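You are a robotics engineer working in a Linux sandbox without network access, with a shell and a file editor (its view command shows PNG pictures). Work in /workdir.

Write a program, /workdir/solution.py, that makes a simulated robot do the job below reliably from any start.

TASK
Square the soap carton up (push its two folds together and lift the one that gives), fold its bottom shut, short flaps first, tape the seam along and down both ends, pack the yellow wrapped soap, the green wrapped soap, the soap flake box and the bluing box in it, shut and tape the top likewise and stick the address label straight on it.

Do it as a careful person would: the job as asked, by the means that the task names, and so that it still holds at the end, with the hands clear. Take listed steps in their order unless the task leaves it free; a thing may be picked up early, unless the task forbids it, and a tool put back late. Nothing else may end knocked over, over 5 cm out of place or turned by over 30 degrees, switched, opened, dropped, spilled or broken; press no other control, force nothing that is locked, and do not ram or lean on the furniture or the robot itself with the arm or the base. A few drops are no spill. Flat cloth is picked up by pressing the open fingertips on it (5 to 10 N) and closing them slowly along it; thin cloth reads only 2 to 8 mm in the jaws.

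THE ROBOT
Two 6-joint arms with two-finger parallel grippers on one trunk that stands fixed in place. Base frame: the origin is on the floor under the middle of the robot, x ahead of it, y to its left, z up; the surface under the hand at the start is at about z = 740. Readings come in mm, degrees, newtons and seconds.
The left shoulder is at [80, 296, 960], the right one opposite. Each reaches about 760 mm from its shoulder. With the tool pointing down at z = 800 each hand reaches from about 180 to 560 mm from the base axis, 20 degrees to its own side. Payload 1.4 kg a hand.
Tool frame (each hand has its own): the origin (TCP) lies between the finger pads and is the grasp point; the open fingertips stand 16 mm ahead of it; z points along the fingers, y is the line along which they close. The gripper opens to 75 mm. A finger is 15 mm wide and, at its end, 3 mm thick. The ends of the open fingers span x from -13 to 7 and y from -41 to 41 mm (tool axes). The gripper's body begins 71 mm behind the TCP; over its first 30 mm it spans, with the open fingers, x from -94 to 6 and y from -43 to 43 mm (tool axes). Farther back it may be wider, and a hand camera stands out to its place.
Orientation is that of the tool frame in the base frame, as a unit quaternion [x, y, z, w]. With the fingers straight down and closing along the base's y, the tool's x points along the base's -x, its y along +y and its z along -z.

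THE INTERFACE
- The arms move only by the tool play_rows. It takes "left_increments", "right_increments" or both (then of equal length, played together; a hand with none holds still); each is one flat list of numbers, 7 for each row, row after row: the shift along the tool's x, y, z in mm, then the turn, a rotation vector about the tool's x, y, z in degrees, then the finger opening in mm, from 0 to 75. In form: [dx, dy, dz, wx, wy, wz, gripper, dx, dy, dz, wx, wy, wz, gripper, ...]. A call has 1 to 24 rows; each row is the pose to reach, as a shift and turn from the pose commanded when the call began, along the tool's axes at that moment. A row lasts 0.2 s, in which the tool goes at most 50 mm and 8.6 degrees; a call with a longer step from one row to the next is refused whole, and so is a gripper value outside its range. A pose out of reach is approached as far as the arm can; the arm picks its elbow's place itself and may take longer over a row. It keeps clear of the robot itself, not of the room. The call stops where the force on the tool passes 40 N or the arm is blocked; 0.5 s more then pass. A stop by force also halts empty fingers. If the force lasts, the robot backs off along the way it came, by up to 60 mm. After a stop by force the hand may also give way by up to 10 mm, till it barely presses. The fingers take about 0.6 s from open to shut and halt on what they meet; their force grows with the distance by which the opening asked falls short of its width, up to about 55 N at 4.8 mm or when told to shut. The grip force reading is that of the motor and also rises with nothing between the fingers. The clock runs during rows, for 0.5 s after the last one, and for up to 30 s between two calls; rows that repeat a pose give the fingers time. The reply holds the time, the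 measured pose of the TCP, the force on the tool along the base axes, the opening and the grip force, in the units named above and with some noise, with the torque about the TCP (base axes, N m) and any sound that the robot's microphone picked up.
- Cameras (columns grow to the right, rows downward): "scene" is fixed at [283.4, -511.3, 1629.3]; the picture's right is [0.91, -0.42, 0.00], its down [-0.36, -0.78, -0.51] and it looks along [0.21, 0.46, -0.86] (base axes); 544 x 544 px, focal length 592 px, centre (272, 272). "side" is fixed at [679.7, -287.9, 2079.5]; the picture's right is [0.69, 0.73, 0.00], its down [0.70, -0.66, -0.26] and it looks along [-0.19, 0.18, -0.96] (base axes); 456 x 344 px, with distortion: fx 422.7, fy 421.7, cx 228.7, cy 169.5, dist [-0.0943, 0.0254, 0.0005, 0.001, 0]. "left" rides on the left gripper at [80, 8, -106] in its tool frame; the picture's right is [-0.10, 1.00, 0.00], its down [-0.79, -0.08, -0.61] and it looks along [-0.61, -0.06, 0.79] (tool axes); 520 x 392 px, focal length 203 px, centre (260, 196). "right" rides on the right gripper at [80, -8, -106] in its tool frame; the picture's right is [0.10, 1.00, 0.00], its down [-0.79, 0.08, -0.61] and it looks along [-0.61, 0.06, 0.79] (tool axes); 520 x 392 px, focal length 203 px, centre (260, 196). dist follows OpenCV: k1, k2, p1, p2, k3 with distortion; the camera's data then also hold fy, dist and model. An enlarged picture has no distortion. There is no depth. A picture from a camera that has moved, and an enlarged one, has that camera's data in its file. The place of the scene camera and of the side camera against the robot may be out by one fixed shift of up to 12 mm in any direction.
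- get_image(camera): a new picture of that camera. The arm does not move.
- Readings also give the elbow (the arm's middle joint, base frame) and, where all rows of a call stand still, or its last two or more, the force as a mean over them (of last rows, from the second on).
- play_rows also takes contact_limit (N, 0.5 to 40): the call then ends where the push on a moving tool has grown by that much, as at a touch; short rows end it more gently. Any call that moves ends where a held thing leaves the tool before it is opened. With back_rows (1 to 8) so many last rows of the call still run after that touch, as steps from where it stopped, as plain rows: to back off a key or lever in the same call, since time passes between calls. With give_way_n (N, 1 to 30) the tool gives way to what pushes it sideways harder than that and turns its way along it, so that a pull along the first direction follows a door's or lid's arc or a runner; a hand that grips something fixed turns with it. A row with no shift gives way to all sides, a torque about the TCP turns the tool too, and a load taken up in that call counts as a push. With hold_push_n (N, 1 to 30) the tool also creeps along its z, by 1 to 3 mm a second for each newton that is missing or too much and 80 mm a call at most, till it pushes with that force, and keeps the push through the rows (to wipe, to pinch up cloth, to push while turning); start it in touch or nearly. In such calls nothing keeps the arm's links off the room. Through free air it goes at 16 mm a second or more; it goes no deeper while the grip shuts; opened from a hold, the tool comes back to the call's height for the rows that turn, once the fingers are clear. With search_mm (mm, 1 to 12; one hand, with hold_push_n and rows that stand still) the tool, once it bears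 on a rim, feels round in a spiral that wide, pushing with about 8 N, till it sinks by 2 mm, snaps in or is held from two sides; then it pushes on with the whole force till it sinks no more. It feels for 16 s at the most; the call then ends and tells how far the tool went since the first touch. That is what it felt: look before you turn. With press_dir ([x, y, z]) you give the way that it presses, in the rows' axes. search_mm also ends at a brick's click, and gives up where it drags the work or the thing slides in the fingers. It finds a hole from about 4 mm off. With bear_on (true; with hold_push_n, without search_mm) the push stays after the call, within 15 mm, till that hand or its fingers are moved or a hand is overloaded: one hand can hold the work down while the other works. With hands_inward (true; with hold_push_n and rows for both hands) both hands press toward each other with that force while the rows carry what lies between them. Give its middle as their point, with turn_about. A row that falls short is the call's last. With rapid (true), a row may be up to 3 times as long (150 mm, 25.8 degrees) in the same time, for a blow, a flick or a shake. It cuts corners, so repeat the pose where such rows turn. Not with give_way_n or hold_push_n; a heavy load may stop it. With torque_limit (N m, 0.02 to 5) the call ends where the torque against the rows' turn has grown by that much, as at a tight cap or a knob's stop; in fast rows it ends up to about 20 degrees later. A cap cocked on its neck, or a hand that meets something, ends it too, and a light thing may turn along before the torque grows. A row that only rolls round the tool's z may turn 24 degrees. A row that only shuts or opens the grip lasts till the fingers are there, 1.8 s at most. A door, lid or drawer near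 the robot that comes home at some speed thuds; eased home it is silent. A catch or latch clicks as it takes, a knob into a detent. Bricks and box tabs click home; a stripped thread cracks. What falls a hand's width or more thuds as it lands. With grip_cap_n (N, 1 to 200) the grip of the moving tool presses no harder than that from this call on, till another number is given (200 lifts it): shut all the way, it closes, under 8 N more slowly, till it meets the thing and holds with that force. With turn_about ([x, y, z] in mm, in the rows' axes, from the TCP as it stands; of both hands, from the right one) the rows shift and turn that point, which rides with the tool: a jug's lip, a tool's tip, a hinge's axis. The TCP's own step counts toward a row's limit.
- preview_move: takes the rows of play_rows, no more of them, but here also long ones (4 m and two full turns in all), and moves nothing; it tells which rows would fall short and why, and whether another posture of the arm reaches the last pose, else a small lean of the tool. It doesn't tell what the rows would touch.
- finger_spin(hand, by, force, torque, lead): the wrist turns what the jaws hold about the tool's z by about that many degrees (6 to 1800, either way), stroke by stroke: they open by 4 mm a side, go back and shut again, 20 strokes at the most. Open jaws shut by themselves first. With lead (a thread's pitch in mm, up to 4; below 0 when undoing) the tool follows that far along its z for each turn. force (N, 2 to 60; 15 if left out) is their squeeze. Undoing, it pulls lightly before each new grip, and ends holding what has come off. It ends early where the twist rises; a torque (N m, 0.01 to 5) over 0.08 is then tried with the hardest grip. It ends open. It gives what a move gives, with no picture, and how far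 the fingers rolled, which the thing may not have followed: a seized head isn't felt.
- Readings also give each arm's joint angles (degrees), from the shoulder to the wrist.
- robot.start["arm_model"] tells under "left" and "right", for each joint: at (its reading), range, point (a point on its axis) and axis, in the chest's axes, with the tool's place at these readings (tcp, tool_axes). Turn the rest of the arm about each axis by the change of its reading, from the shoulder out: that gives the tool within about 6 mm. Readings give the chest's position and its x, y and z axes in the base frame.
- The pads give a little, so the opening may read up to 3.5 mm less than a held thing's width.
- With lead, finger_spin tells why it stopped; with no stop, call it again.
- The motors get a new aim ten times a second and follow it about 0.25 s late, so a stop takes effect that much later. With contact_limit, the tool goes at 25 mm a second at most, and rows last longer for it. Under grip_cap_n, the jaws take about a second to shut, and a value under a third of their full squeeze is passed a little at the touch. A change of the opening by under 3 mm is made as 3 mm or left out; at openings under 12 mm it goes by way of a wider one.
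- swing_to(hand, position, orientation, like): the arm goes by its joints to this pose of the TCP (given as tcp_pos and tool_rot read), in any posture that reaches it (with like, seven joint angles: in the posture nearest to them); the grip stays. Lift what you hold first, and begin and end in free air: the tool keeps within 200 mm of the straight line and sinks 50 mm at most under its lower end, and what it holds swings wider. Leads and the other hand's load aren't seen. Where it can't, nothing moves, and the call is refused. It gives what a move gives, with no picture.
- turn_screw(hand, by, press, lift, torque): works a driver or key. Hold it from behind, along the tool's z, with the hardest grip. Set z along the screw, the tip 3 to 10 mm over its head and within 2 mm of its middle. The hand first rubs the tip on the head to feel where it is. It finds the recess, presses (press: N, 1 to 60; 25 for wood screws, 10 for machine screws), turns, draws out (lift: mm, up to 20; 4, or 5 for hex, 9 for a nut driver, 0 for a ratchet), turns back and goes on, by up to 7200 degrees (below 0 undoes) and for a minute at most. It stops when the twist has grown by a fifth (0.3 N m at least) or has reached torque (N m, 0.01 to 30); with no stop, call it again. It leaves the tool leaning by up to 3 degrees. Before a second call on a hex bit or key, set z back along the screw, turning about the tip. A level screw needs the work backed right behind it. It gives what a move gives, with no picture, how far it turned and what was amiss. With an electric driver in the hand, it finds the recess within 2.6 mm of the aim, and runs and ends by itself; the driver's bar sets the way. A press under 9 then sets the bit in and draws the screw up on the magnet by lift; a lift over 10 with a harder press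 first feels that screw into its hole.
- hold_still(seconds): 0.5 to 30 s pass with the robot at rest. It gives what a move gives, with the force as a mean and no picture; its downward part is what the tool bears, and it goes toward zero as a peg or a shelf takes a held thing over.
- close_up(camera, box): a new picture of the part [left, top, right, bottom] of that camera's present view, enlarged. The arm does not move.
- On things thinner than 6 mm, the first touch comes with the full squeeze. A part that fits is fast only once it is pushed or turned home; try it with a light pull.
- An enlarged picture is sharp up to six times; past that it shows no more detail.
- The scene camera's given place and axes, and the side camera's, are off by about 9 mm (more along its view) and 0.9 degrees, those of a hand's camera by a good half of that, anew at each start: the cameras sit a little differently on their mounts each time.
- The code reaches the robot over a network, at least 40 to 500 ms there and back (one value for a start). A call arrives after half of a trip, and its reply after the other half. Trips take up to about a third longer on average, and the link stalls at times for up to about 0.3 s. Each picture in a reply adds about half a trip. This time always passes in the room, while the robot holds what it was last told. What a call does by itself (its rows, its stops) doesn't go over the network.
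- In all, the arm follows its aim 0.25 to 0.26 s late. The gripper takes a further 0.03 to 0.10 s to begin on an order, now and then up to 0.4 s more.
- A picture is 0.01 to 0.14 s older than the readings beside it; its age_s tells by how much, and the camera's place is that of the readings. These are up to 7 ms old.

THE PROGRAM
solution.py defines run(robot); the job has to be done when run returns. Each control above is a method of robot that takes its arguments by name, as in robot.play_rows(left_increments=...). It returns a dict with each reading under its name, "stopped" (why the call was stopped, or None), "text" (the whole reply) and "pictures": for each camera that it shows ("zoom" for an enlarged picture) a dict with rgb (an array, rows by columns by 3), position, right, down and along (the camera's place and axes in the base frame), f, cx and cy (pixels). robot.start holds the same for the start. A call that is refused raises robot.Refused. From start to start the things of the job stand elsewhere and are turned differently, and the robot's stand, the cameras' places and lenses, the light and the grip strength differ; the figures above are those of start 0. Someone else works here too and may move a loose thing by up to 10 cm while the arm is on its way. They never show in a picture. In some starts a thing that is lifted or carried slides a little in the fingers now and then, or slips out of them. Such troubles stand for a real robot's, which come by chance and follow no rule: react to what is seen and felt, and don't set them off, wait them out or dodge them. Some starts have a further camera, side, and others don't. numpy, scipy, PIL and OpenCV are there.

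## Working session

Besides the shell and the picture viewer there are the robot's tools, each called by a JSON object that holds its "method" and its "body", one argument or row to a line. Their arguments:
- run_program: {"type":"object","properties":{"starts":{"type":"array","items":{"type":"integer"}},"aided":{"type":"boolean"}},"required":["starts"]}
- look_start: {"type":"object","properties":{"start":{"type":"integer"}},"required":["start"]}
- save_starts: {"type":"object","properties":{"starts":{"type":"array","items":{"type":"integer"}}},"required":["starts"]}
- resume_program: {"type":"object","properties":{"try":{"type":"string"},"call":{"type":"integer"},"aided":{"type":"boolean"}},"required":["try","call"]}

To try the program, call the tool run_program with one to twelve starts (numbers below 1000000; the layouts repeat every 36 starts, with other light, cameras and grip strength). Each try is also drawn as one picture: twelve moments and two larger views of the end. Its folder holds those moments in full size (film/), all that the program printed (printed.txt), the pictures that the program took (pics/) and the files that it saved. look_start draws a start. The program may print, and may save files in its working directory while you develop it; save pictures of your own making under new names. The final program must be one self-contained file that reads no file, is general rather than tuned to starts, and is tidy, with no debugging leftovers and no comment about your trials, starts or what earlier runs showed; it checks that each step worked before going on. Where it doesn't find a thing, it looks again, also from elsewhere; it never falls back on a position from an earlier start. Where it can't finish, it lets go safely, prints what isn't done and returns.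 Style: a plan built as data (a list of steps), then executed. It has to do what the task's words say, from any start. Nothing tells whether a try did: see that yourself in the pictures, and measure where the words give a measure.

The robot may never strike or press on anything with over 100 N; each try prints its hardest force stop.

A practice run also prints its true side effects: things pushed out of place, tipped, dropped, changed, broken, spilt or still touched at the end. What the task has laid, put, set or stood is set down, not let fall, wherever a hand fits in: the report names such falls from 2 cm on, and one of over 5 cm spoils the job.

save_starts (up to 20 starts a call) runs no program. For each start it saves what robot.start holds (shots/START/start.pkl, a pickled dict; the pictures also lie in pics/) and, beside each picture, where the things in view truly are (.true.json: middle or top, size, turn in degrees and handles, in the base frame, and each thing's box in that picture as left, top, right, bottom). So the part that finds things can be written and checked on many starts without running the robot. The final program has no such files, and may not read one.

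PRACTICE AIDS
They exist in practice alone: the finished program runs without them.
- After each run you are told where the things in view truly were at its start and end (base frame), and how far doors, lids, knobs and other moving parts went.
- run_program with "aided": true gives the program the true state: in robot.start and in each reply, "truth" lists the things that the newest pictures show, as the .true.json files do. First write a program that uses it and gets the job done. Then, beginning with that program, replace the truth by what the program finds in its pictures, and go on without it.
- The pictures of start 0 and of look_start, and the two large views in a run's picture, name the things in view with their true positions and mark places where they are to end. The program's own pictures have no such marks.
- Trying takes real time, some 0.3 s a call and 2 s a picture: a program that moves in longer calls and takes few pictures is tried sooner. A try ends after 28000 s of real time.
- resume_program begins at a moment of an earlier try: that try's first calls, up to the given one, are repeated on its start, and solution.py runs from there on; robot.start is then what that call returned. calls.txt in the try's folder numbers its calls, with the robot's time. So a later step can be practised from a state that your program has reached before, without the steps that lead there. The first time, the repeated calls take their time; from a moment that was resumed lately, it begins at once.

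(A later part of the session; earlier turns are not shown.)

```bash
cd /workdir; cat dev/dbg.py; cat dev/lg
```

```text
# ---- dev helpers
import pickle, time, os, glob, traceback
np.set_printoptions(linewidth=200, suppress=True, precision=1)
LOG = open('log.txt', 'w')
T0 = time.time()
class DEV: now = 0; mine = Pose(); truth = {}; last = 99; stop_on_trouble = 2; troubles = 0; n = 0; notes = True; calls = 0
def log(*a): print(*a, file=LOG, flush=True)
def st(rig, tag=''):
    for h in HANDS:
        P = rig.pose(h); Aim = rig.aim[h]
        log(' ', tag, h[0], 't=%.0f' % rig.reply['time_s'], 'p', P.p, 'err', P.p - Aim.p, turn_of(P.R @ Aim.R.T), 'F', np.array(rig.reply[h + '_ft_force']), 'op', rig.opening(h), 'room %.0f' % rig.room(h, Aim))
def dev_lag(rig, h):
    lag = rig.told[h].gap(rig.read(h))[0]
    if lag > 53: log('   LAG', h[0], '%.0f' % lag, 'F %.1f' % np.linalg.norm(rig.reply[h + '_ft_force']), [f.name for f in traceback.extract_stack() if f.name not in ('follow', 'go', 'both', 'dev_lag')][-1])
def dump(name, x): pickle.dump(x, open(name, 'wb'))
def plain(v): return dict(rgb=v.rgb, camera=v.camera, f=v.f, centre=v.centre, told=(v.told.p, v.told.R), pose=(v.pose.p, v.pose.R), free=v.free, cast=v.cast, joints=getattr(v, 'joints', None))
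def unplain(d):
    v = View.__new__(View); v.cast = np.zeros(3); v.__dict__.update(d); v.told = Pose(*d['told']); v.pose = Pose(*d['pose']); return v
class Spy:
    def __init__(self, robot):
        self._robot = robot; self.start = robot.start; self.Refused = robot.Refused; self.note(robot.start)
    def note(self, r):
        DEV.now = r.get('time_s', DEV.now)
        if not r.get('pictures'): return
        T = r.get('truth') or []
        if isinstance(T, dict): T = T.get('things', T)
        for t in T:
            name = t['name'].replace('soap carton ', '')
            key = (name, tuple(np.round(np.array(t['centre']) / 25))) if name == 'wrapped soap' else (name,)
            DEV.truth[key] = dict(t, name=name, t=DEV.now)
    def __getattr__(self, name):
        def call(**k):
            r = getattr(self._robot, name)(**k); self.note(r); DEV.calls += 1
            return r
        return call
def fresh(age=6.0):
    D = {}
    for t in sorted(DEV.truth.values(), key=lambda t: -t['t']):
        if t['t'] > DEV.now - age:
            t = dict(t); name = t['name']
            if 'centre' in t: t['centre'] = DEV.mine(t['centre'])
            if 'axis' in t: t['axis'] = DEV.mine.R @ t['axis']
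            if 'yaw' in t: t['yaw'] = t['yaw'] + heading(DEV.mine.R[:, 0])
            while name in D: name += "'"
            D[name] = t
    return D
def wall_angle(D):
    a = [t['now'] if 'back' not in k else 180 - t['now'] for k, t in D.items() if k.endswith('wall')]
    return a[0] if a else None
def box_of(D):
    us = [-np.array(t['axis']) for k, t in D.items() if k.endswith('wall')]
    sg = {'front bottom flap': 1, 'front top flap': -1, 'back bottom flap': -1, 'back top flap': 1}
    vs = [s * np.array(D[k]['axis']) for k, s in sg.items() if k in D]
    if not us or not vs: return None
    u = unit(np.mean(us, 0)); v = unit(np.mean(vs, 0)); v = unit(v - u * (u @ v)); R = np.column_stack([u, v, np.cross(u, v)])
    a = wall_angle(D); d = R @ vec(0, -cos(a), sin(a)); n = R @ vec(0, sin(a), cos(a)); w = R[:, 2]
    offs = {'soap carton': -85 * d - 1.75 * w, 'back wall': 85 * d + 1.75 * w, 'left wall': 120 * v + 1.75 * n, 'right wall': -120 * v - 1.75 * n}
    return Pose(np.mean([np.array(D[k]['centre']) - o for k, o in offs.items() if k in D], 0), R)
def carton_truth(D=None):
    D = D or fresh(); K = box_of(D)
    fl = {''.join(w[0] for w in k.split()[:2]): round(t['now']) for k, t in sorted(D.items()) if 'flap' in k and "'" not in k and abs(t['now']) > 1}
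    if K is None: return None, 'no truth %s' % fl if fl else ''
    return K, 'TRUE %s yaw %.1f top %s walls %s %s' % (K.p, heading(K.R[:, 1]) - 90, np.round(K.R[:, 0] * 100).astype(int), wall_angle(D), fl)
def overlay(v, model, pose, size, out=300):
    m = np.array(model.marks); m = m[~hidden(pose.inv()(v.pose.p), m[:, :3], model.blocks)]
    c = v.project(pose(m[:, :3].mean(0))) if len(m) else v.centre; r = size / 2 * v.f / np.linalg.norm(pose.p - v.pose.p); k = out / 2 / r
    im = cv2.warpAffine(v.rgb, np.array([[k, 0, out / 2 - k * c[0]], [0, k, out / 2 - k * c[1]]]), (out, out), flags=cv2.INTER_CUBIC)
    for u, x in zip((v.project(pose(m[:, :3])) - c) * k + out / 2, m):
        if abs(u).max() < 2000: cv2.circle(im, tuple(int(round(a)) for a in u), 1, (0, 255, 255) if x[6] < 0 else (255, 255, 255) if x[7] > 0 else (0, 0, 0), -1)
    return im
def keep(job, kind, views, model, pose, size, **more):
    DEV.n += 1; name = 'v%04d_%s' % (job.rig.reply['time_s'], kind)
    if views:
        cv2.imwrite(name + '.png', np.hstack([overlay(v, model, pose, size) for v in views[:3]])[..., ::-1])
        pdump(name + '.pkl', dict(views=[plain(v) for v in views], pose=pose, truth=fresh(), obstacles=job.obstacles('carton')[len(job.clutter):], **more))
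    return name
def nearest(D, names, p):
    c = [t for t in D.values() if t['name'] in names]
    return min(c, key=lambda t: np.linalg.norm(t['centre'] - p)) if c else None
GOOD_NAMES = ('wrapped soap', 'soap flake box', 'bluing box')
def dev_survey(job, views):
    D = fresh(999); pairs = []
    for p, names in [(g.pose.p, GOOD_NAMES) for g in job.goods.values()] + [(job.feeder.p, ('address label',)), (job.gun((-141.5, 50.5, 0)), ('red tape gun',)), (job.carton.front().p, ('soap carton',))]:
        t = nearest(D, names, p)
        if t and np.linalg.norm((t['centre'] - p)[:2]) < 25: pairs.append((t['centre'][:2], p[:2]))
    log('  table', job.table.near, job.table.left, 'carton', job.carton.front().p, '%.1f' % heading(job.carton.front().R[:, 0]), 'gun', job.gun.p, '%.0f' % heading(job.gun.R[:, 0]), 'label', job.feeder.p, {k[:5]: g.pose.p[:2].round().tolist() for k, g in job.goods.items()})
    if len(pairs) > 2:
        a, b = map(np.array, zip(*pairs)); ca, cb = a.mean(0), b.mean(0); A, B = a - ca, b - cb
        ang = math.degrees(math.atan2((A[:, 0] * B[:, 1] - A[:, 1] * B[:, 0]).sum(), (A * B).sum()))
        DEV.mine = Pose(np.r_[cb, 0] - rz(ang) @ np.r_[ca, 0], rz(ang))
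        log('  frame', DEV.mine.p, '%.2f' % ang, 'resid', np.linalg.norm(DEV.mine(np.c_[a, 0 * a[:, 0]])[:, :2] - b, axis=1))
def dev_carton(job, views, seen, match, flaps):
    name = keep(job, 'carton', views, seen.model(), seen.pose, 480, before=job.carton, seen=seen, flaps=flaps)
    K, text = carton_truth(); yaw = heading(seen.pose.R[:, 1]) - 90
    err = 'err %s %.1f' % (seen.pose.p - K.p, wrap(yaw - heading(K.R[:, 1]) + 90)) if K else ''
    log('  %s m=%.2f' % (name, match), ''.join(v.camera[0] for v in views), seen.pose.p, '%.1f' % yaw, 'moved %.0f %.1f' % job.carton.pose.gap(seen.pose), 'wall %.0f' % seen.wall if seen.lies() else '', {f: int(seen.upper[f]) for f in flaps} or '', err, text)
def dev_thing(job, views, model, guess, pose, match):
    size = 2.2 * np.linalg.norm(model.marks[:, :3], axis=1).max() + 40
    name = keep(job, 'thing', views, model, pose, size, guess=guess, marks=model.marks, blocks=model.blocks, spacing=model.spacing, carton=job.carton); D = fresh(); err = ''
    if size > 350: P, names, yaw0 = pose @ Pose(-ROLL) @ Pose((-141.5, 50.5, 0)), ('red tape gun',), 0
    elif size > 220: P, names, yaw0 = pose, ('address label',), 90
    else: P, names, yaw0 = pose, GOOD_NAMES, 0
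    t = nearest(D, names, P.p)
    if t: err = '%s err %s %.1f tilt %s' % (t['name'], P.p - t['centre'], wrap(heading(P.R[:, 0]) - t['yaw'] - yaw0, 180), t.get('tilt'))
    log('  %s m=%.2f' % (name, match), ''.join(v.camera[0] for v in views), pose.p, 'moved %.0f %.1f' % guess.gap(pose), err)
def dev_shot(job, size=520):
    if DEV.notes and job.carton: job.rig.look_at(job.carton.pose.p, size, ('scene',)); return True
def dev_note(job, tag):
    st(job.rig, tag)
    if dev_shot(job): log('   ', tag, carton_truth(fresh(0.5))[1])
def dev_gun(job, tag):
    rig = job.rig; box = job.carton.pose; G = box.inv() @ rig.pose('right') @ job.holding['right'][1].inv()
    text = ''
    if tag in ('ready', 'mid', 'bottom', 'c0', 'c1', 'c2', 'cut') and dev_shot(job, 600):
        t = fresh(0.5).get('red tape gun'); text = carton_truth(fresh(0.5))[1]
        if t: text = 'gun err %s ' % (G((-141.5, 50.5, 0)) - box.inv()(t['centre'])) + text
    log('  gun', tag, 't=%.0f' % rig.reply['time_s'], G.p - (0, 0, 52.25), 'op', rig.opening('right'), ''.join(w[0] for w in rig.heard), text.split(' top ')[0])
class _P(pickle.Pickler):
    def persistent_id(self, o):
        if isinstance(o, type) and globals().get(o.__name__) is o and o.__name__ not in ('Rotation',): return ('c', o.__name__)
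        if o is self.robot: return ('r',)
class _U(pickle.Unpickler):
    def persistent_load(self, pid): return globals()[pid[1]] if pid[0] == 'c' else self.robot
def pdump(name, x, robot=_P):
    with open(name, 'wb') as f:
        p = _P(f, 4); p.robot = robot; p.dump(x)
def pload(name, robot=0):
    u = _U(open(name, 'rb')); u.robot = robot; return u.load()
def dev_done(job, number, what):
    rig = job.rig; rig.wait(0.5); r = rig.reply
    pdump('/workdir/dev/ck/%.2f_%d_%d.pkl' % (r['time_s'], r['left_tcp_pos'][0], r['right_tcp_pos'][0]), (what, job, DEV.mine, DEV.calls), rig.robot)
    log('DONE', number, what, 'call', DEV.calls, 't=%.1f real %.0f cpu %.0f' % (r['time_s'], time.time() - T0, time.process_time()))
def dev_start(job):
    robot = Spy(job.rig.robot); job.rig.robot = robot; r = robot.start; DEV.now = r['time_s']
    if r['time_s'] < 1: return job, 0
    def far(f):
        t, a, b = map(float, os.path.basename(f)[:-4].split('_'))
        return 5 * abs(t - r['time_s']) + abs(a - r['left_tcp_pos'][0]) + abs(b - r['right_tcp_pos'][0]) - os.path.getmtime(f) * 1e-9
    f = min(glob.glob('/workdir/dev/ck/*.pkl'), key=far); what, old, DEV.mine, DEV.calls = pload(f, robot); log('RESTORED', what, f)
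    job.__dict__.update(old.__dict__); job.rig.reply = r; Stance.offsets = job.rig.offsets
    return job, [p[0] for p in PLAN].index(what) + 1
def dev_step(job, number, first, what):
    if first <= number <= DEV.last: log('---', number, what); return True
class Enough(BaseException): pass
def dev_trouble(job, what, trouble):
    log('TROUBLE', what, trouble, [(f.name, f.lineno) for f in traceback.extract_tb(trouble.__traceback__)][1:]); st(job.rig)
    try: dev_shot(job, 800)
    except Exception: pass
    DEV.troubles += 1
    if DEV.troubles >= DEV.stop_on_trouble: raise Enough()
_Rig_init = Rig.__init__
def _init(self, robot):
    if 'scene' not in robot.start.get('pictures', {}): robot = type('R', (), dict(start=dict(robot.start, pictures={'scene': dict(rgb=np.zeros((8, 8, 3), np.uint8), f=1, cx=1, cy=1, position=(0, 0, 0), right=(1, 0, 0), down=(0, 1, 0), along=(0, 0, 1))}), real=robot))
    _Rig_init(self, robot); self.robot = getattr(robot, 'real', robot) if isinstance(robot, type) else robot
Rig.__init__ = _init
_run = run
def run(robot):
    try: _run(robot)
    except Enough: print('dev: stopped')
    except Exception: log(traceback.format_exc()); raise
#!/bin/bash
# dev/lg RUN START [from-regex] : compact log
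f=/workdir/runs/$1_start$2/log.txt
sed -n "/${3:-.}/,\$p" $f | grep -v "^   plan\|^  drag " | sed 's/  */ /g; s/\[ /[/g; s/\. / /g; s/\.\]/]/g' | cut -c1-${W:-210}
```

```bash
cd /workdir; W=170 dev/lg 078 178 'DONE 9' | head -90
```

```text
DONE 9 fold the bottom's near long flap call 154 t=350.4 real 745 cpu 92
--- 10 tape the bottom
 shift gun [232.2 16.6 -3.5 0 0 0 0 ] 0.2 [28.3 0 ]
 v0354_thing m=0.86 sr [512.5 -616.2 769 ] moved 1 0.0 red tape gun err [-0.5 1.6 0 ] -0.4 tilt 0
 v0376_thing m=0.81 sr [495.5 -596.2 769 ] moved 2 0.0 red tape gun err [0 1.2 0 ] -0.4 tilt 0
 v0385_carton m=0.28 slr [424 -179.5 876.5] 32.3 moved 2 0.3 {'far': 42, 'near': 42} err [0.5 -2.2 0.5] -0.4 TRUE [423.5 -177.3 876 ] yaw 32.7 top [0 0 -100] walls 88.9 {
 LAG l 91 F 14.3 press_flaps_shut
 pressed l t=398 p [373.5 -100.9 944.1] err [30.3 -40.3 67.2] [-12.1 -10.1 -0.3] F [-0.6 3.2 13.9] op 54.3 room 42
 pressed r t=398 p [372.3 -688.6 836 ] err [-1.3 -1.2 -2.6] [0.1 0 -0.1] F [0.5 0.3 -1.4] op 51.8 room 19
 pressed TRUE [423.8 -177.1 876 ] yaw 33.5 top [0 0 -100] walls 88.7 {'bb': 90, 'fb': 91, 'ft': 1, 'lb': 103, 'rb': 103}
 weak 0.18
 v0397_carton m=0.18 slr [424 -176.5 876.5] 32.3 moved 3 0.0 {'far': 90, 'near': 90} err [0.2 0.6 0.5] -1.2 TRUE [423.8 -177.1 876 ] yaw 33.5 top [0 0 -100] walls 88.7 {'
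 far hold [67.5 50.2 45.4 -53.6] 0.6
 v0415_thing m=0.92 sr [494.8 -595.5 769 ] moved 1 0.0 red tape gun err [-0.7 1.9 0 ] -0.4 tilt 0
STOP ['stopped in row 5 (right hand): the held thing left the tool; the commanded pose is now the measured one']
TROUBLE tape the bottom stopped: stopped in row 5 (right hand): the held thing left the tool; the commanded pose is now the measured one [('tape', 2588), ('go', 635), ('f
 l t=432 p [380.1 -108.7 955.4] err [0 0 0] [0 0 0] F [-1 0.8 2.5] op 54.9 room 47
 r t=432 p [452.5 -651.9 841.5] err [0 0 0] [0 0 0] F [-0.7 1.5 -0.5] op 0.0 room 12
 weak 0.18
 v0445_carton m=0.18 slr [422.5 -179.5 876.5] 31.4 moved 3 0.9 err [-4.9 2.4 0.5] -1.3 TRUE [427.4 -181.9 876 ] yaw 32.7 top [0 0 -100] walls 87.7 {'bb': 53, 'fb': 54, 'f
 weak 0.19
 v0456_carton m=0.19 slr [423.2 -178.8 876.5] 31.7 moved 2 0.6 err [-4.1 3.1 0.5] -1.0 TRUE [427.4 -181.9 876 ] yaw 32.7 top [0 0 -100] walls 87.7 {'bb': 53, 'fb': 54, 'f
 searched tape gun 0.4237141860043999
 weak 0.04
 v0499_carton m=0.04 slr [440 -194.8 876.5] 37.3 moved 23 5.6 err [-24.4 -105.1 0.5] -18.6 TRUE [464.4 -89.7 876 ] yaw 56.0 top [0 0 -100] walls 87.7 {'bb': 53, 'fb': 54,
 weak 0.09
 v0510_carton m=0.22 slr [465.5 -84.8 876.5] 54.2 moved 103 22.5 err [1.1 4.9 0.5] -1.7 TRUE [464.4 -89.6 876 ] yaw 56.0 top [0 0 -100] walls 87.7 {'bb': 53, 'fb': 54, 'l
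 weak 0.19
 v0521_carton m=0.19 slr [461 -87 876.5] 55.4 moved 5 1.2 err [-3.4 2.7 0.5] -0.6 TRUE [464.4 -89.7 876 ] yaw 56.0 top [0 0 -100] walls 87.7 {'bb': 53, 'fb': 54, 'lb': 10
 LAG l 83 F 17.5 press_flaps_shut
 pressed l t=536 p [386.2 -31.1 943.5] err [31.4 -34.8 60.5] [-10.3 -10.3 0.1] F [-0.6 -0.1 17.5] op 54.3 room 46
 pressed r t=536 p [253.9 -354.7 951.3] err [-1.1 0.3 -0.7] [-0.2 0.3 0 ] F [0.2 -2 -0.6] op 75.0 room 19
 pressed TRUE [464.4 -89.6 876 ] yaw 56.0 top [0 0 -100] walls 87.7 {'bb': 91, 'fb': 91, 'ft': 1, 'lb': 103, 'lt': 2, 'rb': 103}
 v0535_carton m=0.24 slr [459.5 -91.5 876.5] 52.9 moved 5 2.5 {'far': 90, 'near': 90} err [-4.9 -1.9 0.5] -3.0 TRUE [464.4 -89.6 876 ] yaw 56.0 top [0 0 -100] walls 87.7 
 far hold [60 40 42 -60] 0.0
 v0548_thing m=0.90 sr [491.8 -615.5 769 ] moved 1 0.0 red tape gun err [-0.3 0.9 0 ] -0.5 tilt 0
 gun ready t=572 [-1 -168.4 -52.6] op 21.8 gun err [-2.4 -3.7 4.7] TRUE [464.7 -89.6 876 ] yaw 56.0
 LAG l 61 F 16.1 run_tape
 gun wall t=577 [0.5 -134.6 -56.2] op 21.8 
 LAG r 53 F 10.8 run_tape
 gun over t=581 [-2.8 -86.3 15.7] op 21.8 rr 
 LAG l 85 F 17.0 run_tape
 gun down t=585 [2.7 -107.8 13.3] op 21.8 rr 
 gun mid t=588 [3 -25.4 13.9] op 21.8 rrr gun err [-2.8 -3.5 1.3] TRUE [464.7 -89.6 876 ] yaw 56.0
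 LAG l 63 F 9.6 run_tape
 gun end t=604 [-2.6 107.7 13.7] op 21.8 rrrrrrrr 
 gun drop t=607 [-7 151.9 -4.4] op 21.8 rrrrrrrrr 
 gun off t=609 [-0.6 139.6 -10.1] op 21.8 rrrrrrrrr 
 LAG l 66 F 10.1 run_tape
 gun wall2 t=611 [-7.4 126.1 -7.5] op 21.8 rrrrrrrrr 
 gun half t=613 [-1.1 126.3 -29.5] op 21.8 rrrrrrrrr 
 gun bottom t=614 [-0.6 126.7 -50.5] op 21.8 rrrrrrrrr gun err [-6.5 -7.7 7.2] TRUE [465.1 -89.6 876 ] yaw 56.0
 LAG l 55 F 8.8 run_tape
 gun c0 t=616 [2.1 145.1 -59.3] op 21.8 rrrrrrrrr gun err [-5.8 -4.2 8.1] TRUE [465.1 -89.6 876 ] yaw 56.0
 gun c1 t=619 [2.8 162.9 -50.4] op 21.8 rrrrrrrrr gun err [-4.9 -6.9 8.5] TRUE [465.1 -89.6 876 ] yaw 56.0
 gun c2 t=622 [2.2 162.1 -50.2] op 21.8 rrrrrrrrr gun err [-5.1 -7.4 8.6] TRUE [465.1 -89.6 876 ] yaw 56.0
 gun cut t=626 [0.2 61.9 66.8] op 21.8 rrrrrrrrr gun err [-2.9 -7.2 4.7] TRUE [465.1 -89.6 876 ] yaw 56.0
 v0649_carton m=0.25 slr [461 -86.2 876.5] 55.6 moved 5 2.7 err [-4.1 3.4 0.5] -0.4 TRUE [465.1 -89.6 876 ] yaw 56.0 top [0 0 -100] walls 87.7 {'bb': 90, 'bt': 1, 'fb': 9
 tape s [-99 -99 -99 -99 -99 -99 -99 -99 -99 -99 -99 -99] l [49 50 48 47 42 31 20 27 -99 -99 7 2] r [-99 -99 -99 -99 -99 -99 -99 -99 -99 -99 -99 -99]
 v0649_carton m=0.25 slr [461 -86.2 876.5] 55.8 moved 0 0.2 {'far': 90, 'near': 90} err [-4.1 3.4 0.5] -0.2 TRUE [465.1 -89.6 876 ] yaw 56.0 top [0 0 -100] walls 87.7 {'b
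TROUBLE tape the bottom the tape does not run the whole way [('tape', 2596)]
 l t=650 p [345.8 64.1 1084.2] err [0.8 -0.9 -0.8] [0 -0 -0.1] F [1.1 0.1 -0.5] op 0.0 room 25
 r t=650 p [256.8 -343.9 951.3] err [-3.1 1.5 1.3] [0.3 0.5 -0 ] F [-0.4 -3 -0.2] op 51.8 room 12
 v0663_carton m=0.23 slr [467 -90 876.5] 55.2 moved 7 0.6 err [1.9 -0.4 0.5] -0.7 TRUE [465.1 -89.6 876 ] yaw 56.0 top [0 0 -100] walls 87.7 {'bb': 90, 'bt': 1, 'fb': 90,
 pinch left [49.2 41.2 -17.8] 0.0
 pinch right [65 73.6 -22.5] 11.8
 v0675_carton m=0.23 slr [467 -90.8 876.5] 56.1 moved 1 0.9 err [1.8 -1.1 0.5] 0.1 TRUE [465.2 -89.7 876 ] yaw 56.0 top [0 0 -100] walls 87.7 {'bb': 90, 'fb': 90, 'lb': 1
 misses [-0.7 0 4.3] [1.9 -0 4.5]
 misses [0.5 0 1.1] [-0.2 0 -2.8]
 pinched l t=687 p [353.4 -18.5 915.8] err [-12.2 15.3 -20 ] [5.4 3.7 -0.9] F [-5.1 3.2 -1.4] op 0.0 room 15
 pinched r t=687 p [569.6 -173 909.7] err [15.1 -14.4 -9.7] [-2.8 -3.5 -2 ] F [7.2 -3.5 -1.8] op 0.0 room 3
 pinched TRUE [467.9 -90.5 879.8] yaw 56.8 top [0 -3 -100] walls 87.7 {'bb': 90, 'fb': 90, 'lb': 103, 'lt': 1, 'rb': 103}
 carry l t=693 p [346.2 -69.2 916.8] err [-10.2 17.6 -25.6] [6.2 2.8 -0.5] F [-3.7 2.4 1.9] op 0.0 room 38
 carry r t=693 p [493.2 -290 913.3] err [11.6 -18.2 -4 ] [-4.2 -3.3 -2.7] F [0.8 -0.9 0.8] op 0.0 room 5
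 carry TRUE [428.7 -177.6 883.5] yaw 36.4 top [-2 -5 -100] walls 87.7 {'bb': 90, 'fb': 90, 'lb': 103, 'lt': 1, 'rb': 103}
 weak 0.22
 v0704_carton m=0.22 slr [421 -179.5 876.5] 33.5 moved 9 1.5 err [-6 -3.7 0.5] -2.9 TRUE [427 -175.8 876 ] yaw 36.4 top [0 0 -100] walls 87.7 {'bb': 90, 'fb': 90, 'lb': 1
 v0719_carton m=0.24 slr [421.8 -178 876.5] 32.6 moved 2 0.9 err [-5.2 -2.2 0.5] -3.8 TRUE [427 -175.8 876 ] yaw 36.4 top [0 0 -100] walls 87.7 {'bb': 90, 'fb': 90, 'lb':
 LAG l 83 F 18.9 press_flaps_shut
 pressed l t=731 p [358.8 -92.2 944.7] err [18.9 -29.5 67.8] [-10.3 -7.5 -0.1] F [-1.2 2.6 18.7] op 54.9 room 42
 pressed r t=731 p [254 -353.4 951.5] err [-1 1.6 -0.5] [0.2 -0.2 0.3] F [1.3 -0.6 0.4] op 0.0 room 19
 pressed TRUE [430.3 -175.1 876 ] yaw 35.6 top [0 0 -100] walls 87.7 {'bb': 90, 'bt': 2, 'fb': 90, 'lb': 103, 'lt': 1, 'rb': 103}
 v0731_carton m=0.26 slr [424.8 -176.5 876.5] 33.3 moved 3 0.7 {'far': 90, 'near': 90} err [-5.6 -1.4 0.5] -2.3 TRUE [430.3 -175.1 876 ] yaw 35.6 top [0 0 -100] walls 87.
 far hold [67 44.6 42.1 -52.7] 2.5
 v0743_thing m=0.92 sr [500.5 -620.8 769 ] moved 10 1.1 red tape gun err [0.1 1.4 0 ] -0.7 tilt 0
 gun ready t=770 [1 -165.6 -49.1] op 21.8 rrrrrrrrrs gun err [0.6 -3.5 1.1] TRUE [430.3 -175.4 876 ] yaw 35.6
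 LAG l 64 F 19.4 run_tape
 gun wall t=774 [1.1 -133.6 -56 ] op 21.8 rrrrrrrrrs 
 gun over t=778 [-7.2 -87.8 12.4] op 21.8 rr 
 LAG l 85 F 18.6 run_tape
```

```bash
cd /workdir; cat /tmp/t10.py; W=200 dev/lg 078 175 "DONE 18" | head -50
```

```text
exec(open('/workdir/dev/lib.py').read())
for run,step in (('078_start175',"fold the top's far"),('078_start173',"fold the top's far"),('078_start152',"fold the top's far"),('078_start152',"fold the bottom's far")):
    job=ck(run,step); box=job.carton.pose; flap='near'; start=0
    others = carton_blocks(box, {f: angle for f, angle in job.carton.upper.items() if f != flap}); far=[b for b,f in zip(others,[f for f in job.carton.upper if f!=flap]) if f=='far']
    for mids in ((),(54,64)):
        def stances(x):
            for angle, back, opening in ((start, 50, 30), (start, 0, 30), (35, 0, 4), *[(a,0,4) for a in mids], (x[3], 0, 4), (45, 60, 25)):
                yield Stance({"left": flap_grip(box, flap, angle, x).backed(back)}, others, {"left": opening})
            yield Stance({"left": winding(box, flap, x[3], x)})
        x, left = tune(stances, (20, 0, 0, 74), (15, 3, 2, 1.6), job.obstacles("carton"))
        print(run[-3:],step[9:12],x,round(left,1),[round(clearances(hand_balls('left',P,3,inverse('left',P)),far).min()) for a in (45,50,55,60,65,70) for P in [flap_grip(box,flap,a,x)]])
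DONE 18 fold the top's far long flap call 512 t=1013.4 real 1707 cpu 202
--- 19 fold the top's near long flap
 grip near [19.6 7.8 10.3 72 ] 9.8
 v1017_carton m=0.33 slr [421 -199.2 792.2] 37.8 moved 1 0.3 {'near': 1} err [2.2 -4.7 0.2] -0.0 TRUE [418.8 -194.6 792 ] yaw 37.9 top [0 0 100] walls 89.4 {'bb': 90, 'fb': 90, 'ft': 39, 'lt': 105, 'r
 35 l t=1033 p [316.8 -147 898.3] err [8.2 -13.3 31.6] [-4.9 -4.5 -0.3] F [-0.4 -2.8 3.5] op 2.7 room 39
 35 r t=1033 p [464.4 -270.2 849.5] err [-10.5 18.8 22.4] [4.6 2.9 -0.9] F [-2.8 3.5 5.2] op 0.0 room 10
 35 TRUE [418.8 -194.6 792 ] yaw 37.9 top [0 0 100] walls 89.4 {'bb': 90, 'bt': 32, 'fb': 90, 'ft': 39, 'lt': 105, 'rt': 100}
 unkept l t=1036 p [316 -146.6 898.5] err [7.4 -13 31.8] [-5 -4.6 -0.9] F [1.3 -2.8 5.1] op 2.7 room 39
 unkept r t=1036 p [499.3 -314.2 909 ] err [-1.7 2.3 -3.1] [0.1 0.8 -0.1] F [6.4 -1.1 -1.2] op 0.0 room 7
 unkept TRUE [417.1 -196.1 792.2] yaw 36.3 top [0 0 100] walls 89.4 {'bb': 90, 'bt': 32, 'ft': 39, 'lb': 99, 'lt': 105, 'rt': 86}
 LAG l 79 F 24.4 fold_long_flap
 72 l t=1044 p [362.8 -126.3 910.3] err [29.2 -3.6 76 ] [-8.2 -17.1 2.3] F [-5.9 9.3 21.4] op 3.8 room 11
 72 r t=1044 p [500.6 -312.7 914 ] err [-0.3 3.8 2 ] [0.8 0.1 -0.2] F [1.1 1.1 0.3] op 0.0 room 7
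 72 TRUE [447.3 -200.7 826.2] yaw 40.4 top [12 26 96] walls 89.5 {'bb': 90, 'bt': 50, 'ft': 39, 'lb': 99, 'lt': 105, 'rt': 88}
 released l t=1050 p [295.1 -72.7 904.4] err [-2.2 0.8 -4.6] [0.7 0.1 -0.1] F [1.5 -3.1 -1.8] op 24.8 room 22
 released r t=1050 p [500.2 -314.6 913.7] err [-0.7 1.9 1.7] [0.2 0.1 -0.2] F [-0.5 0.4 -0.7] op 0.0 room 7
 released TRUE [417.6 -196.6 792 ] yaw 33.7 top [0 0 100] walls 89.4 {'bt': 27, 'fb': 90, 'ft': 38, 'lb': 98, 'lt': 105, 'rt': 86}
 v1049_carton m=0.25 slr [418.2 -195.8 792.2] 34.1 moved 4 3.8 {'near': 26} err [0.7 0.8 0.2] -1.3 TRUE [417.6 -196.6 792 ] yaw 35.4 top [0 0 100] walls 89.4 {'bb': 90, 'bt': 27, 'fb': 90, 'ft': 38, '
TROUBLE fold the top's near long flap the near flap has sprung back [('fold_long_flap', 2316)]
 l t=1050 p [295.1 -72.7 904.4] err [-2.2 0.8 -4.6] [0.7 0.1 -0.1] F [1.5 -3.1 -1.8] op 24.8 room 22
 r t=1050 p [500.2 -314.6 913.7] err [-0.7 1.9 1.7] [0.2 0.1 -0.2] F [-0.5 0.4 -0.7] op 0.0 room 7
 v1062_carton m=0.30 slr [417.5 -197.2 792.2] 33.8 moved 2 0.3 err [-0.1 -0.7 0.2] 0.0 TRUE [417.6 -196.6 792 ] yaw 33.7 top [0 0 100] walls 89.4 {'bb': 90, 'bt': 27, 'ft': 38, 'lb': 98, 'lt': 105, 'r
 grip near [16.7 6.7 7.5 70.9] 7.8
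 v1070_carton m=0.36 slr [417.5 -197.2 792.2] 33.5 moved 0 0.3 {'near': 27} err [-0.1 -0.7 0.2] -0.3 TRUE [417.6 -196.6 792 ] yaw 33.7 top [0 0 100] walls 89.4 {'bb': 90, 'bt': 27, 'fb': 90, 'ft': 38,
 35 l t=1088 p [320.4 -137.9 896.4] err [8.5 -12.1 30.8] [-4.9 -4 -0.2] F [1.4 -1.9 4.9] op 2.7 room 36
 35 r t=1088 p [255.9 -355.8 950.9] err [0.9 -0.8 -1.1] [-0.5 -0.4 0 ] F [1.6 -1.2 0.5] op 0.0 room 18
 35 TRUE [418.1 -196 792 ] yaw 33.4 top [0 0 100] walls 89.6 {'bb': 90, 'bt': 36, 'fb': 90, 'ft': 38, 'lb': 98, 'lt': 105, 'rt': 86}
 72 l t=1096 p [341.3 -123.8 863.6] err [5.4 -6.6 27.3] [-4 -4.4 -0.1] F [-1.9 0.8 5.8] op 2.7 room 11
 72 r t=1096 p [255.8 -355.7 950.8] err [0.8 -0.7 -1.2] [-0.5 -0.4 0 ] F [0.5 -1.7 -0.3] op 0.0 room 18
 72 TRUE [418.6 -194.9 792 ] yaw 33.7 top [0 0 100] walls 89.6 {'bb': 90, 'bt': 72, 'fb': 90, 'ft': 37, 'lb': 98, 'lt': 105, 'rt': 89}
 released l t=1102 p [300.6 -63.2 902.4] err [-1 1.3 -3.5] [0.3 0.8 -0.1] F [1.5 -3.6 -2.2] op 24.8 room 21
 released r t=1102 p [255.8 -355.6 950.8] err [0.8 -0.6 -1.2] [-0.5 -0.4 0 ] F [1 -1.5 -0.5] op 0.0 room 18
 released TRUE [419.3 -194.6 792 ] yaw 33.7 top [0 0 100] walls 89.6 {'bb': 90, 'bt': 40, 'fb': 90, 'ft': 37, 'lb': 98, 'lt': 105, 'rt': 87}
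 v1101_carton m=0.36 slr [419.8 -195 792.2] 33.8 moved 3 0.3 {'near': 40} err [0.5 -0.4 0.2] 0.0 TRUE [419.3 -194.6 792 ] yaw 33.7 top [0 0 100] walls 89.6 {'bb': 90, 'bt': 40, 'fb': 90, 'ft': 37, 'lb
DONE 19 fold the top's near long flap call 568 t=1106.9 real 1853 cpu 217
--- 20 tape the top
 v1111_carton m=0.31 slr [419.8 -195 792.2] 33.5 moved 0 0.3 {'far': 38, 'near': 40} err [0.5 -0.4 0.2] -0.3 TRUE [419.3 -194.6 792 ] yaw 33.7 top [0 0 100] walls 89.6 {'bb': 90, 'bt': 40, 'fb': 90, '
 LAG l 97 F 15.9 press_flaps_shut
 pressed l t=1122 p [368.5 -119.7 859 ] err [35 -49.2 65.9] [-12.5 -9.7 -0.4] F [1.5 -1 15.8] op 54.4 room 58
 pressed r t=1122 p [255.6 -355.5 950.8] err [0.6 -0.5 -1.2] [-0.5 -0.3 -0.1] F [0.5 -1.2 0.3] op 0.0 room 18
 pressed TRUE [418.6 -194.6 792 ] yaw 33.7 top [0 0 100] walls 89.6 {'bb': 90, 'bt': 90, 'fb': 90, 'ft': 89, 'lb': 98, 'lt': 105, 'rt': 90}
 v1121_carton m=0.38 slr [419 -195 792.2] 34.4 moved 1 1.0 {'far': 90, 'near': 90} err [0.4 -0.4 0.2] 0.7 TRUE [418.6 -194.6 792 ] yaw 33.7 top [0 0 100] walls 89.6 {'bb': 90, 'bt': 90, 'fb': 90, 'ft'
 far hold [60 40 42 -60] 0.0
 v1134_thing m=0.95 sr [497.2 -613 769 ] moved 4 0.7 red tape gun err [0.1 0.3 0 ] -0.5 tilt 0
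 gun ready t=1157 [-1.2 -164.4 -50.8] op 21.8 rrrrrrrrrrs gun err [-26 -3 -2.7] TRUE [418.6 -194.6 792 ] yaw 33.7
 LAG l 69 F 13.0 run_tape
 gun wall t=1161 [-2.3 -132.5 -59.9] op 21.8 rrrrrrrrrrs 
 gun over t=1166 [-8.9 -80 9 ] op 21.8 
 LAG l 99 F 13.9 run_tape
 gun down t=1170 [-5.1 -97.2 5.7] op 21.8 
```

```bash
cd /workdir; cat src/k_goods.py
```

```text
# ---------------------------------------------------------------- moving and packing the goods

EASY, FEASIBLE, LIFT = 6.0, 13.0, 62.0
SLOTS, FLOOR = dict(zip(GOODS, (34, -34, 34, -34))), 1.5 * BOARD - LONG_HINGE


def good_grasp(size, along, pitch=0.0):
    return Pose((limited(along, size[0] / 2 - 12), 0, 23 - size[2] / 2), ry(pitch) @ rx(180))


def both_ways(good):
    return [Block(good.pose @ Pose(R=rz(a)), good.size) for a in (0, 180)]


def tipped(good, lean):
    """The pose of one of the goods as it is tipped onto a long edge."""
    return (good.pose @ Pose(R=rx(lean))).shifted(good.size[1] / 2 * abs(sin(lean)) * UP)


def grasp_stances(hand, good, grasp, lean=0.0):
    """At one of the goods and just clear of it."""
    core, pose = Block(good.pose, good.size - (0, 20, 0)), tipped(good, lean) @ grasp
    return [Stance({hand: p}, [core], {hand: round(good.size[1] + 22)}) for p in (pose, pose.backed(80), pose.shifted(LIFT * UP))]


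def slot_of(job, name):
    """Where it is to lie in the carton: two side by side and two on these, clear of the left flap's swing."""
    size, box = job.goods[name].size, job.carton.pose
    place = vec(SLOTS[name], -22, FLOOR + size[2] / 2)
    for below in [good for other, good in job.packed.items() if SLOTS[other] == SLOTS[name]]:
        place[2] += below.size[2]
    return Block(box @ Pose(place, rz(90)), size)


def over_flaps(good):
    """How far above its place it clears the open flaps."""
    return TABLE + 2 * LONG_HINGE + FLAP + 20 - (good.pose.p[2] - good.size[2] / 2)


def slot_stances(job, name, grasp, lean):
    slot = slot_of(job, name)
    walls, pose = carton_blocks(job.carton.pose, job.carton.upper, solid=False), tipped(slot, lean) @ grasp
    return [Stance({"right": pose.shifted(share * over_flaps(slot) * UP)}, walls, {"right": round(slot.size[1] + 8)})
            for share in (0, 0.3, 1)]


def awkwardness(hand, good, obstacles):
    """The strain of taking it in one of the plainest ways."""
    return min(worst(grasp_stances(hand, way, good_grasp(good.size, 12, pitch)), obstacles)
               for way in both_ways(good) for pitch in (6, 22))


class PickPlan:
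    """How a hand takes one of the goods: which way round, where, and leaning how far there and in the carton."""

    def __init__(self, job, name, hand, to_pack=False, carton=None):
        plans = []
        for good in both_ways(job.goods[name]):
            def stances(x):
                grasp = good_grasp(good.size, *x[:2])
                for stance in grasp_stances(hand, good, grasp, limited(x[2], 22)):
                    stance.others = (carton or job.carton).blocks()
                    yield stance
                if to_pack:
                    yield from slot_stances(job, name, grasp, x[3])

            usual = (8 + 4 * to_pack, 4 * to_pack, 0, -SLOTS[name] / 5)
            x, left = tune(stances, usual, (6, 14, 4, 5), job.obstacles(name, "carton"))
            plans.append((left + np.abs(x[1:3]) @ (0.06, 0.25), good, x))
        self.strain, self.good, x = min(plans, key=lambda plan: plan[0])
        self.grasp, self.lean, self.packing_lean = good_grasp(self.good.size, *x[:2]), limited(x[2], 22), x[3]
        log('   plan', name[:6], hand, x, round(self.strain, 1))  # DEV


def search_good(job, name):
    return search(job, functools.partial(find_good, name=name, others=job.other_goods(name)), name)


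def search_carton(job, name):
    """The block of one of the goods if it lies in the open carton."""
    box, slot = job.carton.pose, slot_of(job, name)
    job.travel({"right": (slot.pose @ good_grasp(slot.size, 12, 4)).shifted(over_flaps(slot) * UP)}, {"right": 60}, rest=1)
    levels = [box @ Pose((0, -10, FLOOR + height), rz(90)) for height in (0, 38)[:1 + bool(job.packed)]]
    good, match = fit_good(job.rig.look_at(box.p, 320), name, levels, 72, job.other_goods(name), job.carton.blocks())
    log('   in carton', name, match, good and box.inv()(good.pose.p))  # DEV
    return good if match > THING_MATCH else None


def still_there(job, name, hand):
    """Measures anew where one of the goods lies, and tells whether that is about where it was thought to."""
    good = job.goods[name]
    pose = see_close(job, good_model(GOODS[name][0], good.size), good.pose, 110, hand)
    job.goods[name] = Block(pose, good.size) if pose else search_good(job, name)
    return pose and sum(pose.gap(good.pose)) < 18


def pick(job, name, hand, to_pack=False):
    rig = job.rig
    for _ in range(4):
        plan = PickPlan(job, name, hand, to_pack)
        good = job.goods[name] = plan.good
        grasp = plan.grasp
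        if plan.strain > FEASIBLE + 5:
            raise Trouble(f"no way to take hold of the {name}")
        job.travel({hand: (tipped(good, plan.lean) @ grasp).backed(80)}, {hand: round(good.size[1] + 22)}, rest=2)
        if still_there(job, name, hand):
            break
    else:
        raise Trouble(f"the {name} does not stay in place")
    pose = tipped(job.goods[name], plan.lean)
    close_in(rig, hand, pose @ grasp, 40)
    rig.set_grip(hand, 0, rest=6, grip_cap_n=25)
    if rig.opening(hand) < 20:
        raise Trouble(f"the fingers missed the {name}")
    length, width, height = good.size
    balls = np.array([(x, 0, 0, max(width, height) / 2 + 2) for x in np.linspace(-1, 1, 4) * (length / 2 - 16)])
    job.take_up(hand, name, Pose(pose.inv()(rig.pose(hand).p) * (1, 0, 1), grasp.R), balls)
    rig.go(hand, rig.aim[hand].shifted(LIFT * UP), step=18)
    if not -6 < rig.opening(hand) - width < 5:
        raise Trouble(f"the {name} sits askew in the fingers")
    return plan


def close_in(rig, hand, pose, distance):
    """Brings the fingers exactly to a pose, along their own direction from this far back."""
    rig.go(hand, pose.backed(distance), step=25, rest=1)
    rig.settle(hand, pose.backed(distance))
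    lag = rig.aim[hand].p - rig.pose(hand).p
    rig.go(hand, pose.shifted(lag * (1, 1, 0)), step=14, rest=1)
    rig.settle(hand, pose, tries=2)


def put(job, hand, place, height, wide, lean=0.0):
    """Sets down what the hand holds, from this high above its place, and withdraws the same way."""
    rig, (name, grasp) = job.rig, job.holding[hand]
    pose, near = tipped(place, lean) @ grasp, min(height, 48)

    def lower(goal, slack, step, rest):
        rig.go(hand, goal, step=step, rest=rest)
        if rig.pose(hand).p[2] > goal.p[2] + slack:
            rig.go(hand, pose.shifted(height * UP), step=25)
            job.lost.update(dict.fromkeys(set(job.goods) - {name}))
            raise Trouble(f"something is in the way of the {name}")

    job.travel({hand: pose.shifted(height * UP)}, step=36, rest=1)
    for above in sorted({max(height - 55, near), near}, reverse=True):
        lower(pose.shifted(above * UP), 18, 25, 1)
    rig.settle(hand, pose.shifted(near * UP), tries=2)
    lag = (rig.aim[hand].p - rig.pose(hand).p) * (1, 1, 0)
    if place is not job.goods[name]:
        lower(pose.shifted(lag + 19 * UP), 10, 12, 2)
        st(rig, 'above')  # DEV
    lower(pose.shifted(lag - 2 * UP), 36, 12, 2)
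    st(rig, 'put')  # DEV
    rig.set_grip(hand, min(round(rig.opening(hand) + wide), 75), rest=3, grip_cap_n=200)
    job.let_be(hand, place)
    rig.go(hand, rig.aim[hand].shifted(50 * UP), step=15)
    rig.go(hand, pose.shifted(max(height, 75) * UP), step=30, rest=1)


def coming_obstacles(job, name):
    """All that is in the way of one of the goods now, or will be once the carton stands."""
    return job.obstacles(name) + (at_work(job, SHUT).blocks() if job.carton.lies() else [])


def slide_plan(job, name):
    """A hand, its pose on top of one of the goods and a free, straight shift after which the left hand
    can take that more easily; None if there is no such shift."""
    good, obstacles = job.goods[name], job.obstacles(name)
    later, room = coming_obstacles(job, name), min(clearances(good.dots(), obstacles).min() - 1, 9)
    options, best = [], (awkwardness("left", good, later) - 1.5, None)
    for way in (vec(cos(a), sin(a), 0) for a in range(0, 360, 15)):
        ends = []
        for distance in range(15, 181, 15):
            moved = good.moved(Pose(distance * way))
            if clearances(moved.dots(), obstacles).min() < room or not job.table.holds(moved.corners(), 10).all():
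                break
            ends.append((awkwardness("left", moved, later) + distance / 50, distance * way))
        options += sorted(ends, key=lambda end: end[0])[:1]
    for (cost, shift), hand in itertools.product(sorted(options, key=lambda option: option[0])[:8], HANDS):
        outward, across = heading(good.pose.p - arm_base(hand)), good.pose.R[:, 1]
        spot = good.pose.p + good.size[2] / 2 * UP - (good.size[1] / 2 - 11) * (unit(shift) @ across) * across

        def press(x):
            return touching(rz(outward + x[0]) @ rx(x[1]) @ ry(limited(x[2], 28)) @ DOWN, spot, UP)

        def stances(x):
            return [Stance({hand: press(x).shifted(share * shift + gap * UP)}, [good.moved(Pose(share * shift))])
                    for share, gap in ((0, 0), (0, 35), (0.5, 0), (1, 0), (1, 35))]

        if cost < best[0]:
            x, left = tune(stances, (0, 0, -15), (40, 14, 14), obstacles, [(75, -55, -15), (-75, 55, -15)])
            if left < FEASIBLE and cost + left / 2 < best[0]:
                best = cost + left / 2, (hand, press(x), shift)
                log('   slide', name[:6], hand, shift, x, round(cost, 1), round(left, 1))  # DEV
    return best[1]


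def slide(rig, hand, press, shift):
    """Presses with the very tip, which grips, and draws it along until it is there or slips off; gives how far it came."""
    rig.go(hand, press.shifted(14 * UP), step=15, rest=1)
    rig.settle(hand, press.shifted(14 * UP), within=3, tries=2)
    rig.go(hand, press, pushing(hand, press, -4.5 * UP), step=8, rest=1)
    st(rig, 'on top')  # DEV
    for share in np.linspace(0, 1, 2 + int(np.linalg.norm(shift) / 24))[1:]:
        rig.go(hand, pushing(hand, press.shifted(share * shift), 2 * unit(shift) - 4.5 * UP), step=10, rest=2 * int(share))
        if rig.pose(hand)(TIP)[2] < press(TIP)[2] - 14:
            break
    st(rig, 'slid')  # DEV
    at = press.shifted((rig.pose(hand)(TIP) - press(TIP)) * (1, 1, 0))
    rig.go(hand, at, at.shifted(45 * UP), step=12, rest=2)
    return at.p - press.p


def loosen(job, name):
    """Slides one of the goods under a fingertip until it is easy to take; gives the strain that is left."""
    for attempt in range(6):
        strained = PickPlan(job, name, "left").strain
        plan = strained > EASY and attempt < 5 and slide_plan(job, name)
        if not plan:
            return strained
        (hand, press, shift), before = plan, job.goods[name]
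        job.travel({hand: press.shifted(35 * UP)}, {hand: 0}, rest=3)
        if still_there(job, name, hand):
            shift = slide(job.rig, hand, press.shifted(job.goods[name].pose.p - before.pose.p), shift)
            job.goods[name] = job.goods[name].moved(Pose(shift))
            still_there(job, name, hand)


def hand_over_spot(job):
    return vec(max(job.table.near + 62, 310), job.work.p[1] + 255, TABLE)


def free_spot(job, name, grasp, for_right):
    """The free place on the table nearest to the hand-over spot where the left hand can set the good down:
    one from which the right hand can pack it, or else one outside the working zone. None if there is none."""
    size, obstacles = job.goods[name].size, coming_obstacles(job, name)
    grid = job.table.grid(TABLE + size[2] / 2, 25, 15.0).reshape(-1, 3)
    grid = grid[np.argsort(np.linalg.norm(grid - hand_over_spot(job), axis=1))[:200 if for_right else 1500]]
    for margin, bearable in ((28, EASY), (16, EASY), (10, FEASIBLE)):
        zone = [] if for_right else job.zone if margin > 20 else job.zone[:-1]
        blocks, best = obstacles + [Block(b.pose, b.size + 24 - 2 * margin) for b in zone], (bearable, None)
        for place in grid[clearances(np.column_stack([grid, np.full(len(grid), size[1] / 2)]), blocks) > margin][:400]:
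            for good in (Block(Pose(place, rz(yaw)), size) for yaw in range(0, 360, 20)):
                if job.rig.room("left", good.pose @ grasp) < 3:
                    continue
                if clearances(good.dots(), blocks).min() < margin or not job.table.holds(good.corners(), 8).all():
                    continue
                strained = worst(grasp_stances("left", good, grasp), obstacles)
                if for_right and strained < best[0]:
                    strained = max(strained, awkwardness("right", good, obstacles))
                best = min(best, (strained, good), key=lambda option: option[0])
            if best[0] < 2:
                break
        if best[1]:
            return best[1]


def shift_good(job, name, for_right):
    loosen(job, name)
    if not free_spot(job, name, PickPlan(job, name, "left").grasp, for_right):
        raise Trouble(f"no free place for the {name}")
    pick(job, name, "left")
    put(job, "left", free_spot(job, name, job.holding["left"][1], for_right) or job.goods[name], LIFT, 22)


def hand_over(job, name):
    """The left hand brings it within the right hand's reach, and first clears a place for that if need be."""
    others = sorted(set(job.goods) - {name}, key=lambda other: -math.dist(job.goods[other].pose.p, hand_over_spot(job)))
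    loosen(job, name)
    while others and not free_spot(job, name, PickPlan(job, name, "left").grasp, True):
        shift_good(job, others.pop(), False)
    shift_good(job, name, True)


def in_carton(job, name):
    return (np.abs(job.carton.pose.inv()(job.goods[name].pose.p)[:2]) < (HALF_WIDTH, HALF_LENGTH)).all()


def lies_packed(job, name):
    """Whether it lies in the carton already: about in its place, or where the hand cannot mend that."""
    good, slot = job.goods[name].pose, slot_of(job, name).pose
    in_place = math.dist(good.p, slot.p) < 16 and abs(good.R[:, 0] @ slot.R[:, 0]) > cos(12)
    return in_carton(job, name) and (in_place or PickPlan(job, name, "right", True).strain > FEASIBLE + 5)


def pack(job, name):
    """The right hand lays it in the carton."""
    def over_slot():
        slot = slot_of(job, name)
        return {"right": (tipped(slot, lean) @ job.holding["right"][1]).shifted(over_flaps(slot) * UP)}, slot

    if not lies_packed(job, name):
        if not in_carton(job, name) and PickPlan(job, name, "right", True).strain > EASY:
            hand_over(job, name)
        see_carton(job)
        lean = pick(job, name, "right", True).packing_lean
        slot = approach(job, over_slot, {})
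        put(job, "right", slot, over_flaps(slot), 9, lean)
        if not see_close(job, good_model(GOODS[name][0], slot.size), slot.pose, 110, "right"):
            job.lost[name] = "right"
            raise Trouble(f"the {name} is not to be seen in its place")
    job.packed[name] = job.goods.pop(name)
```

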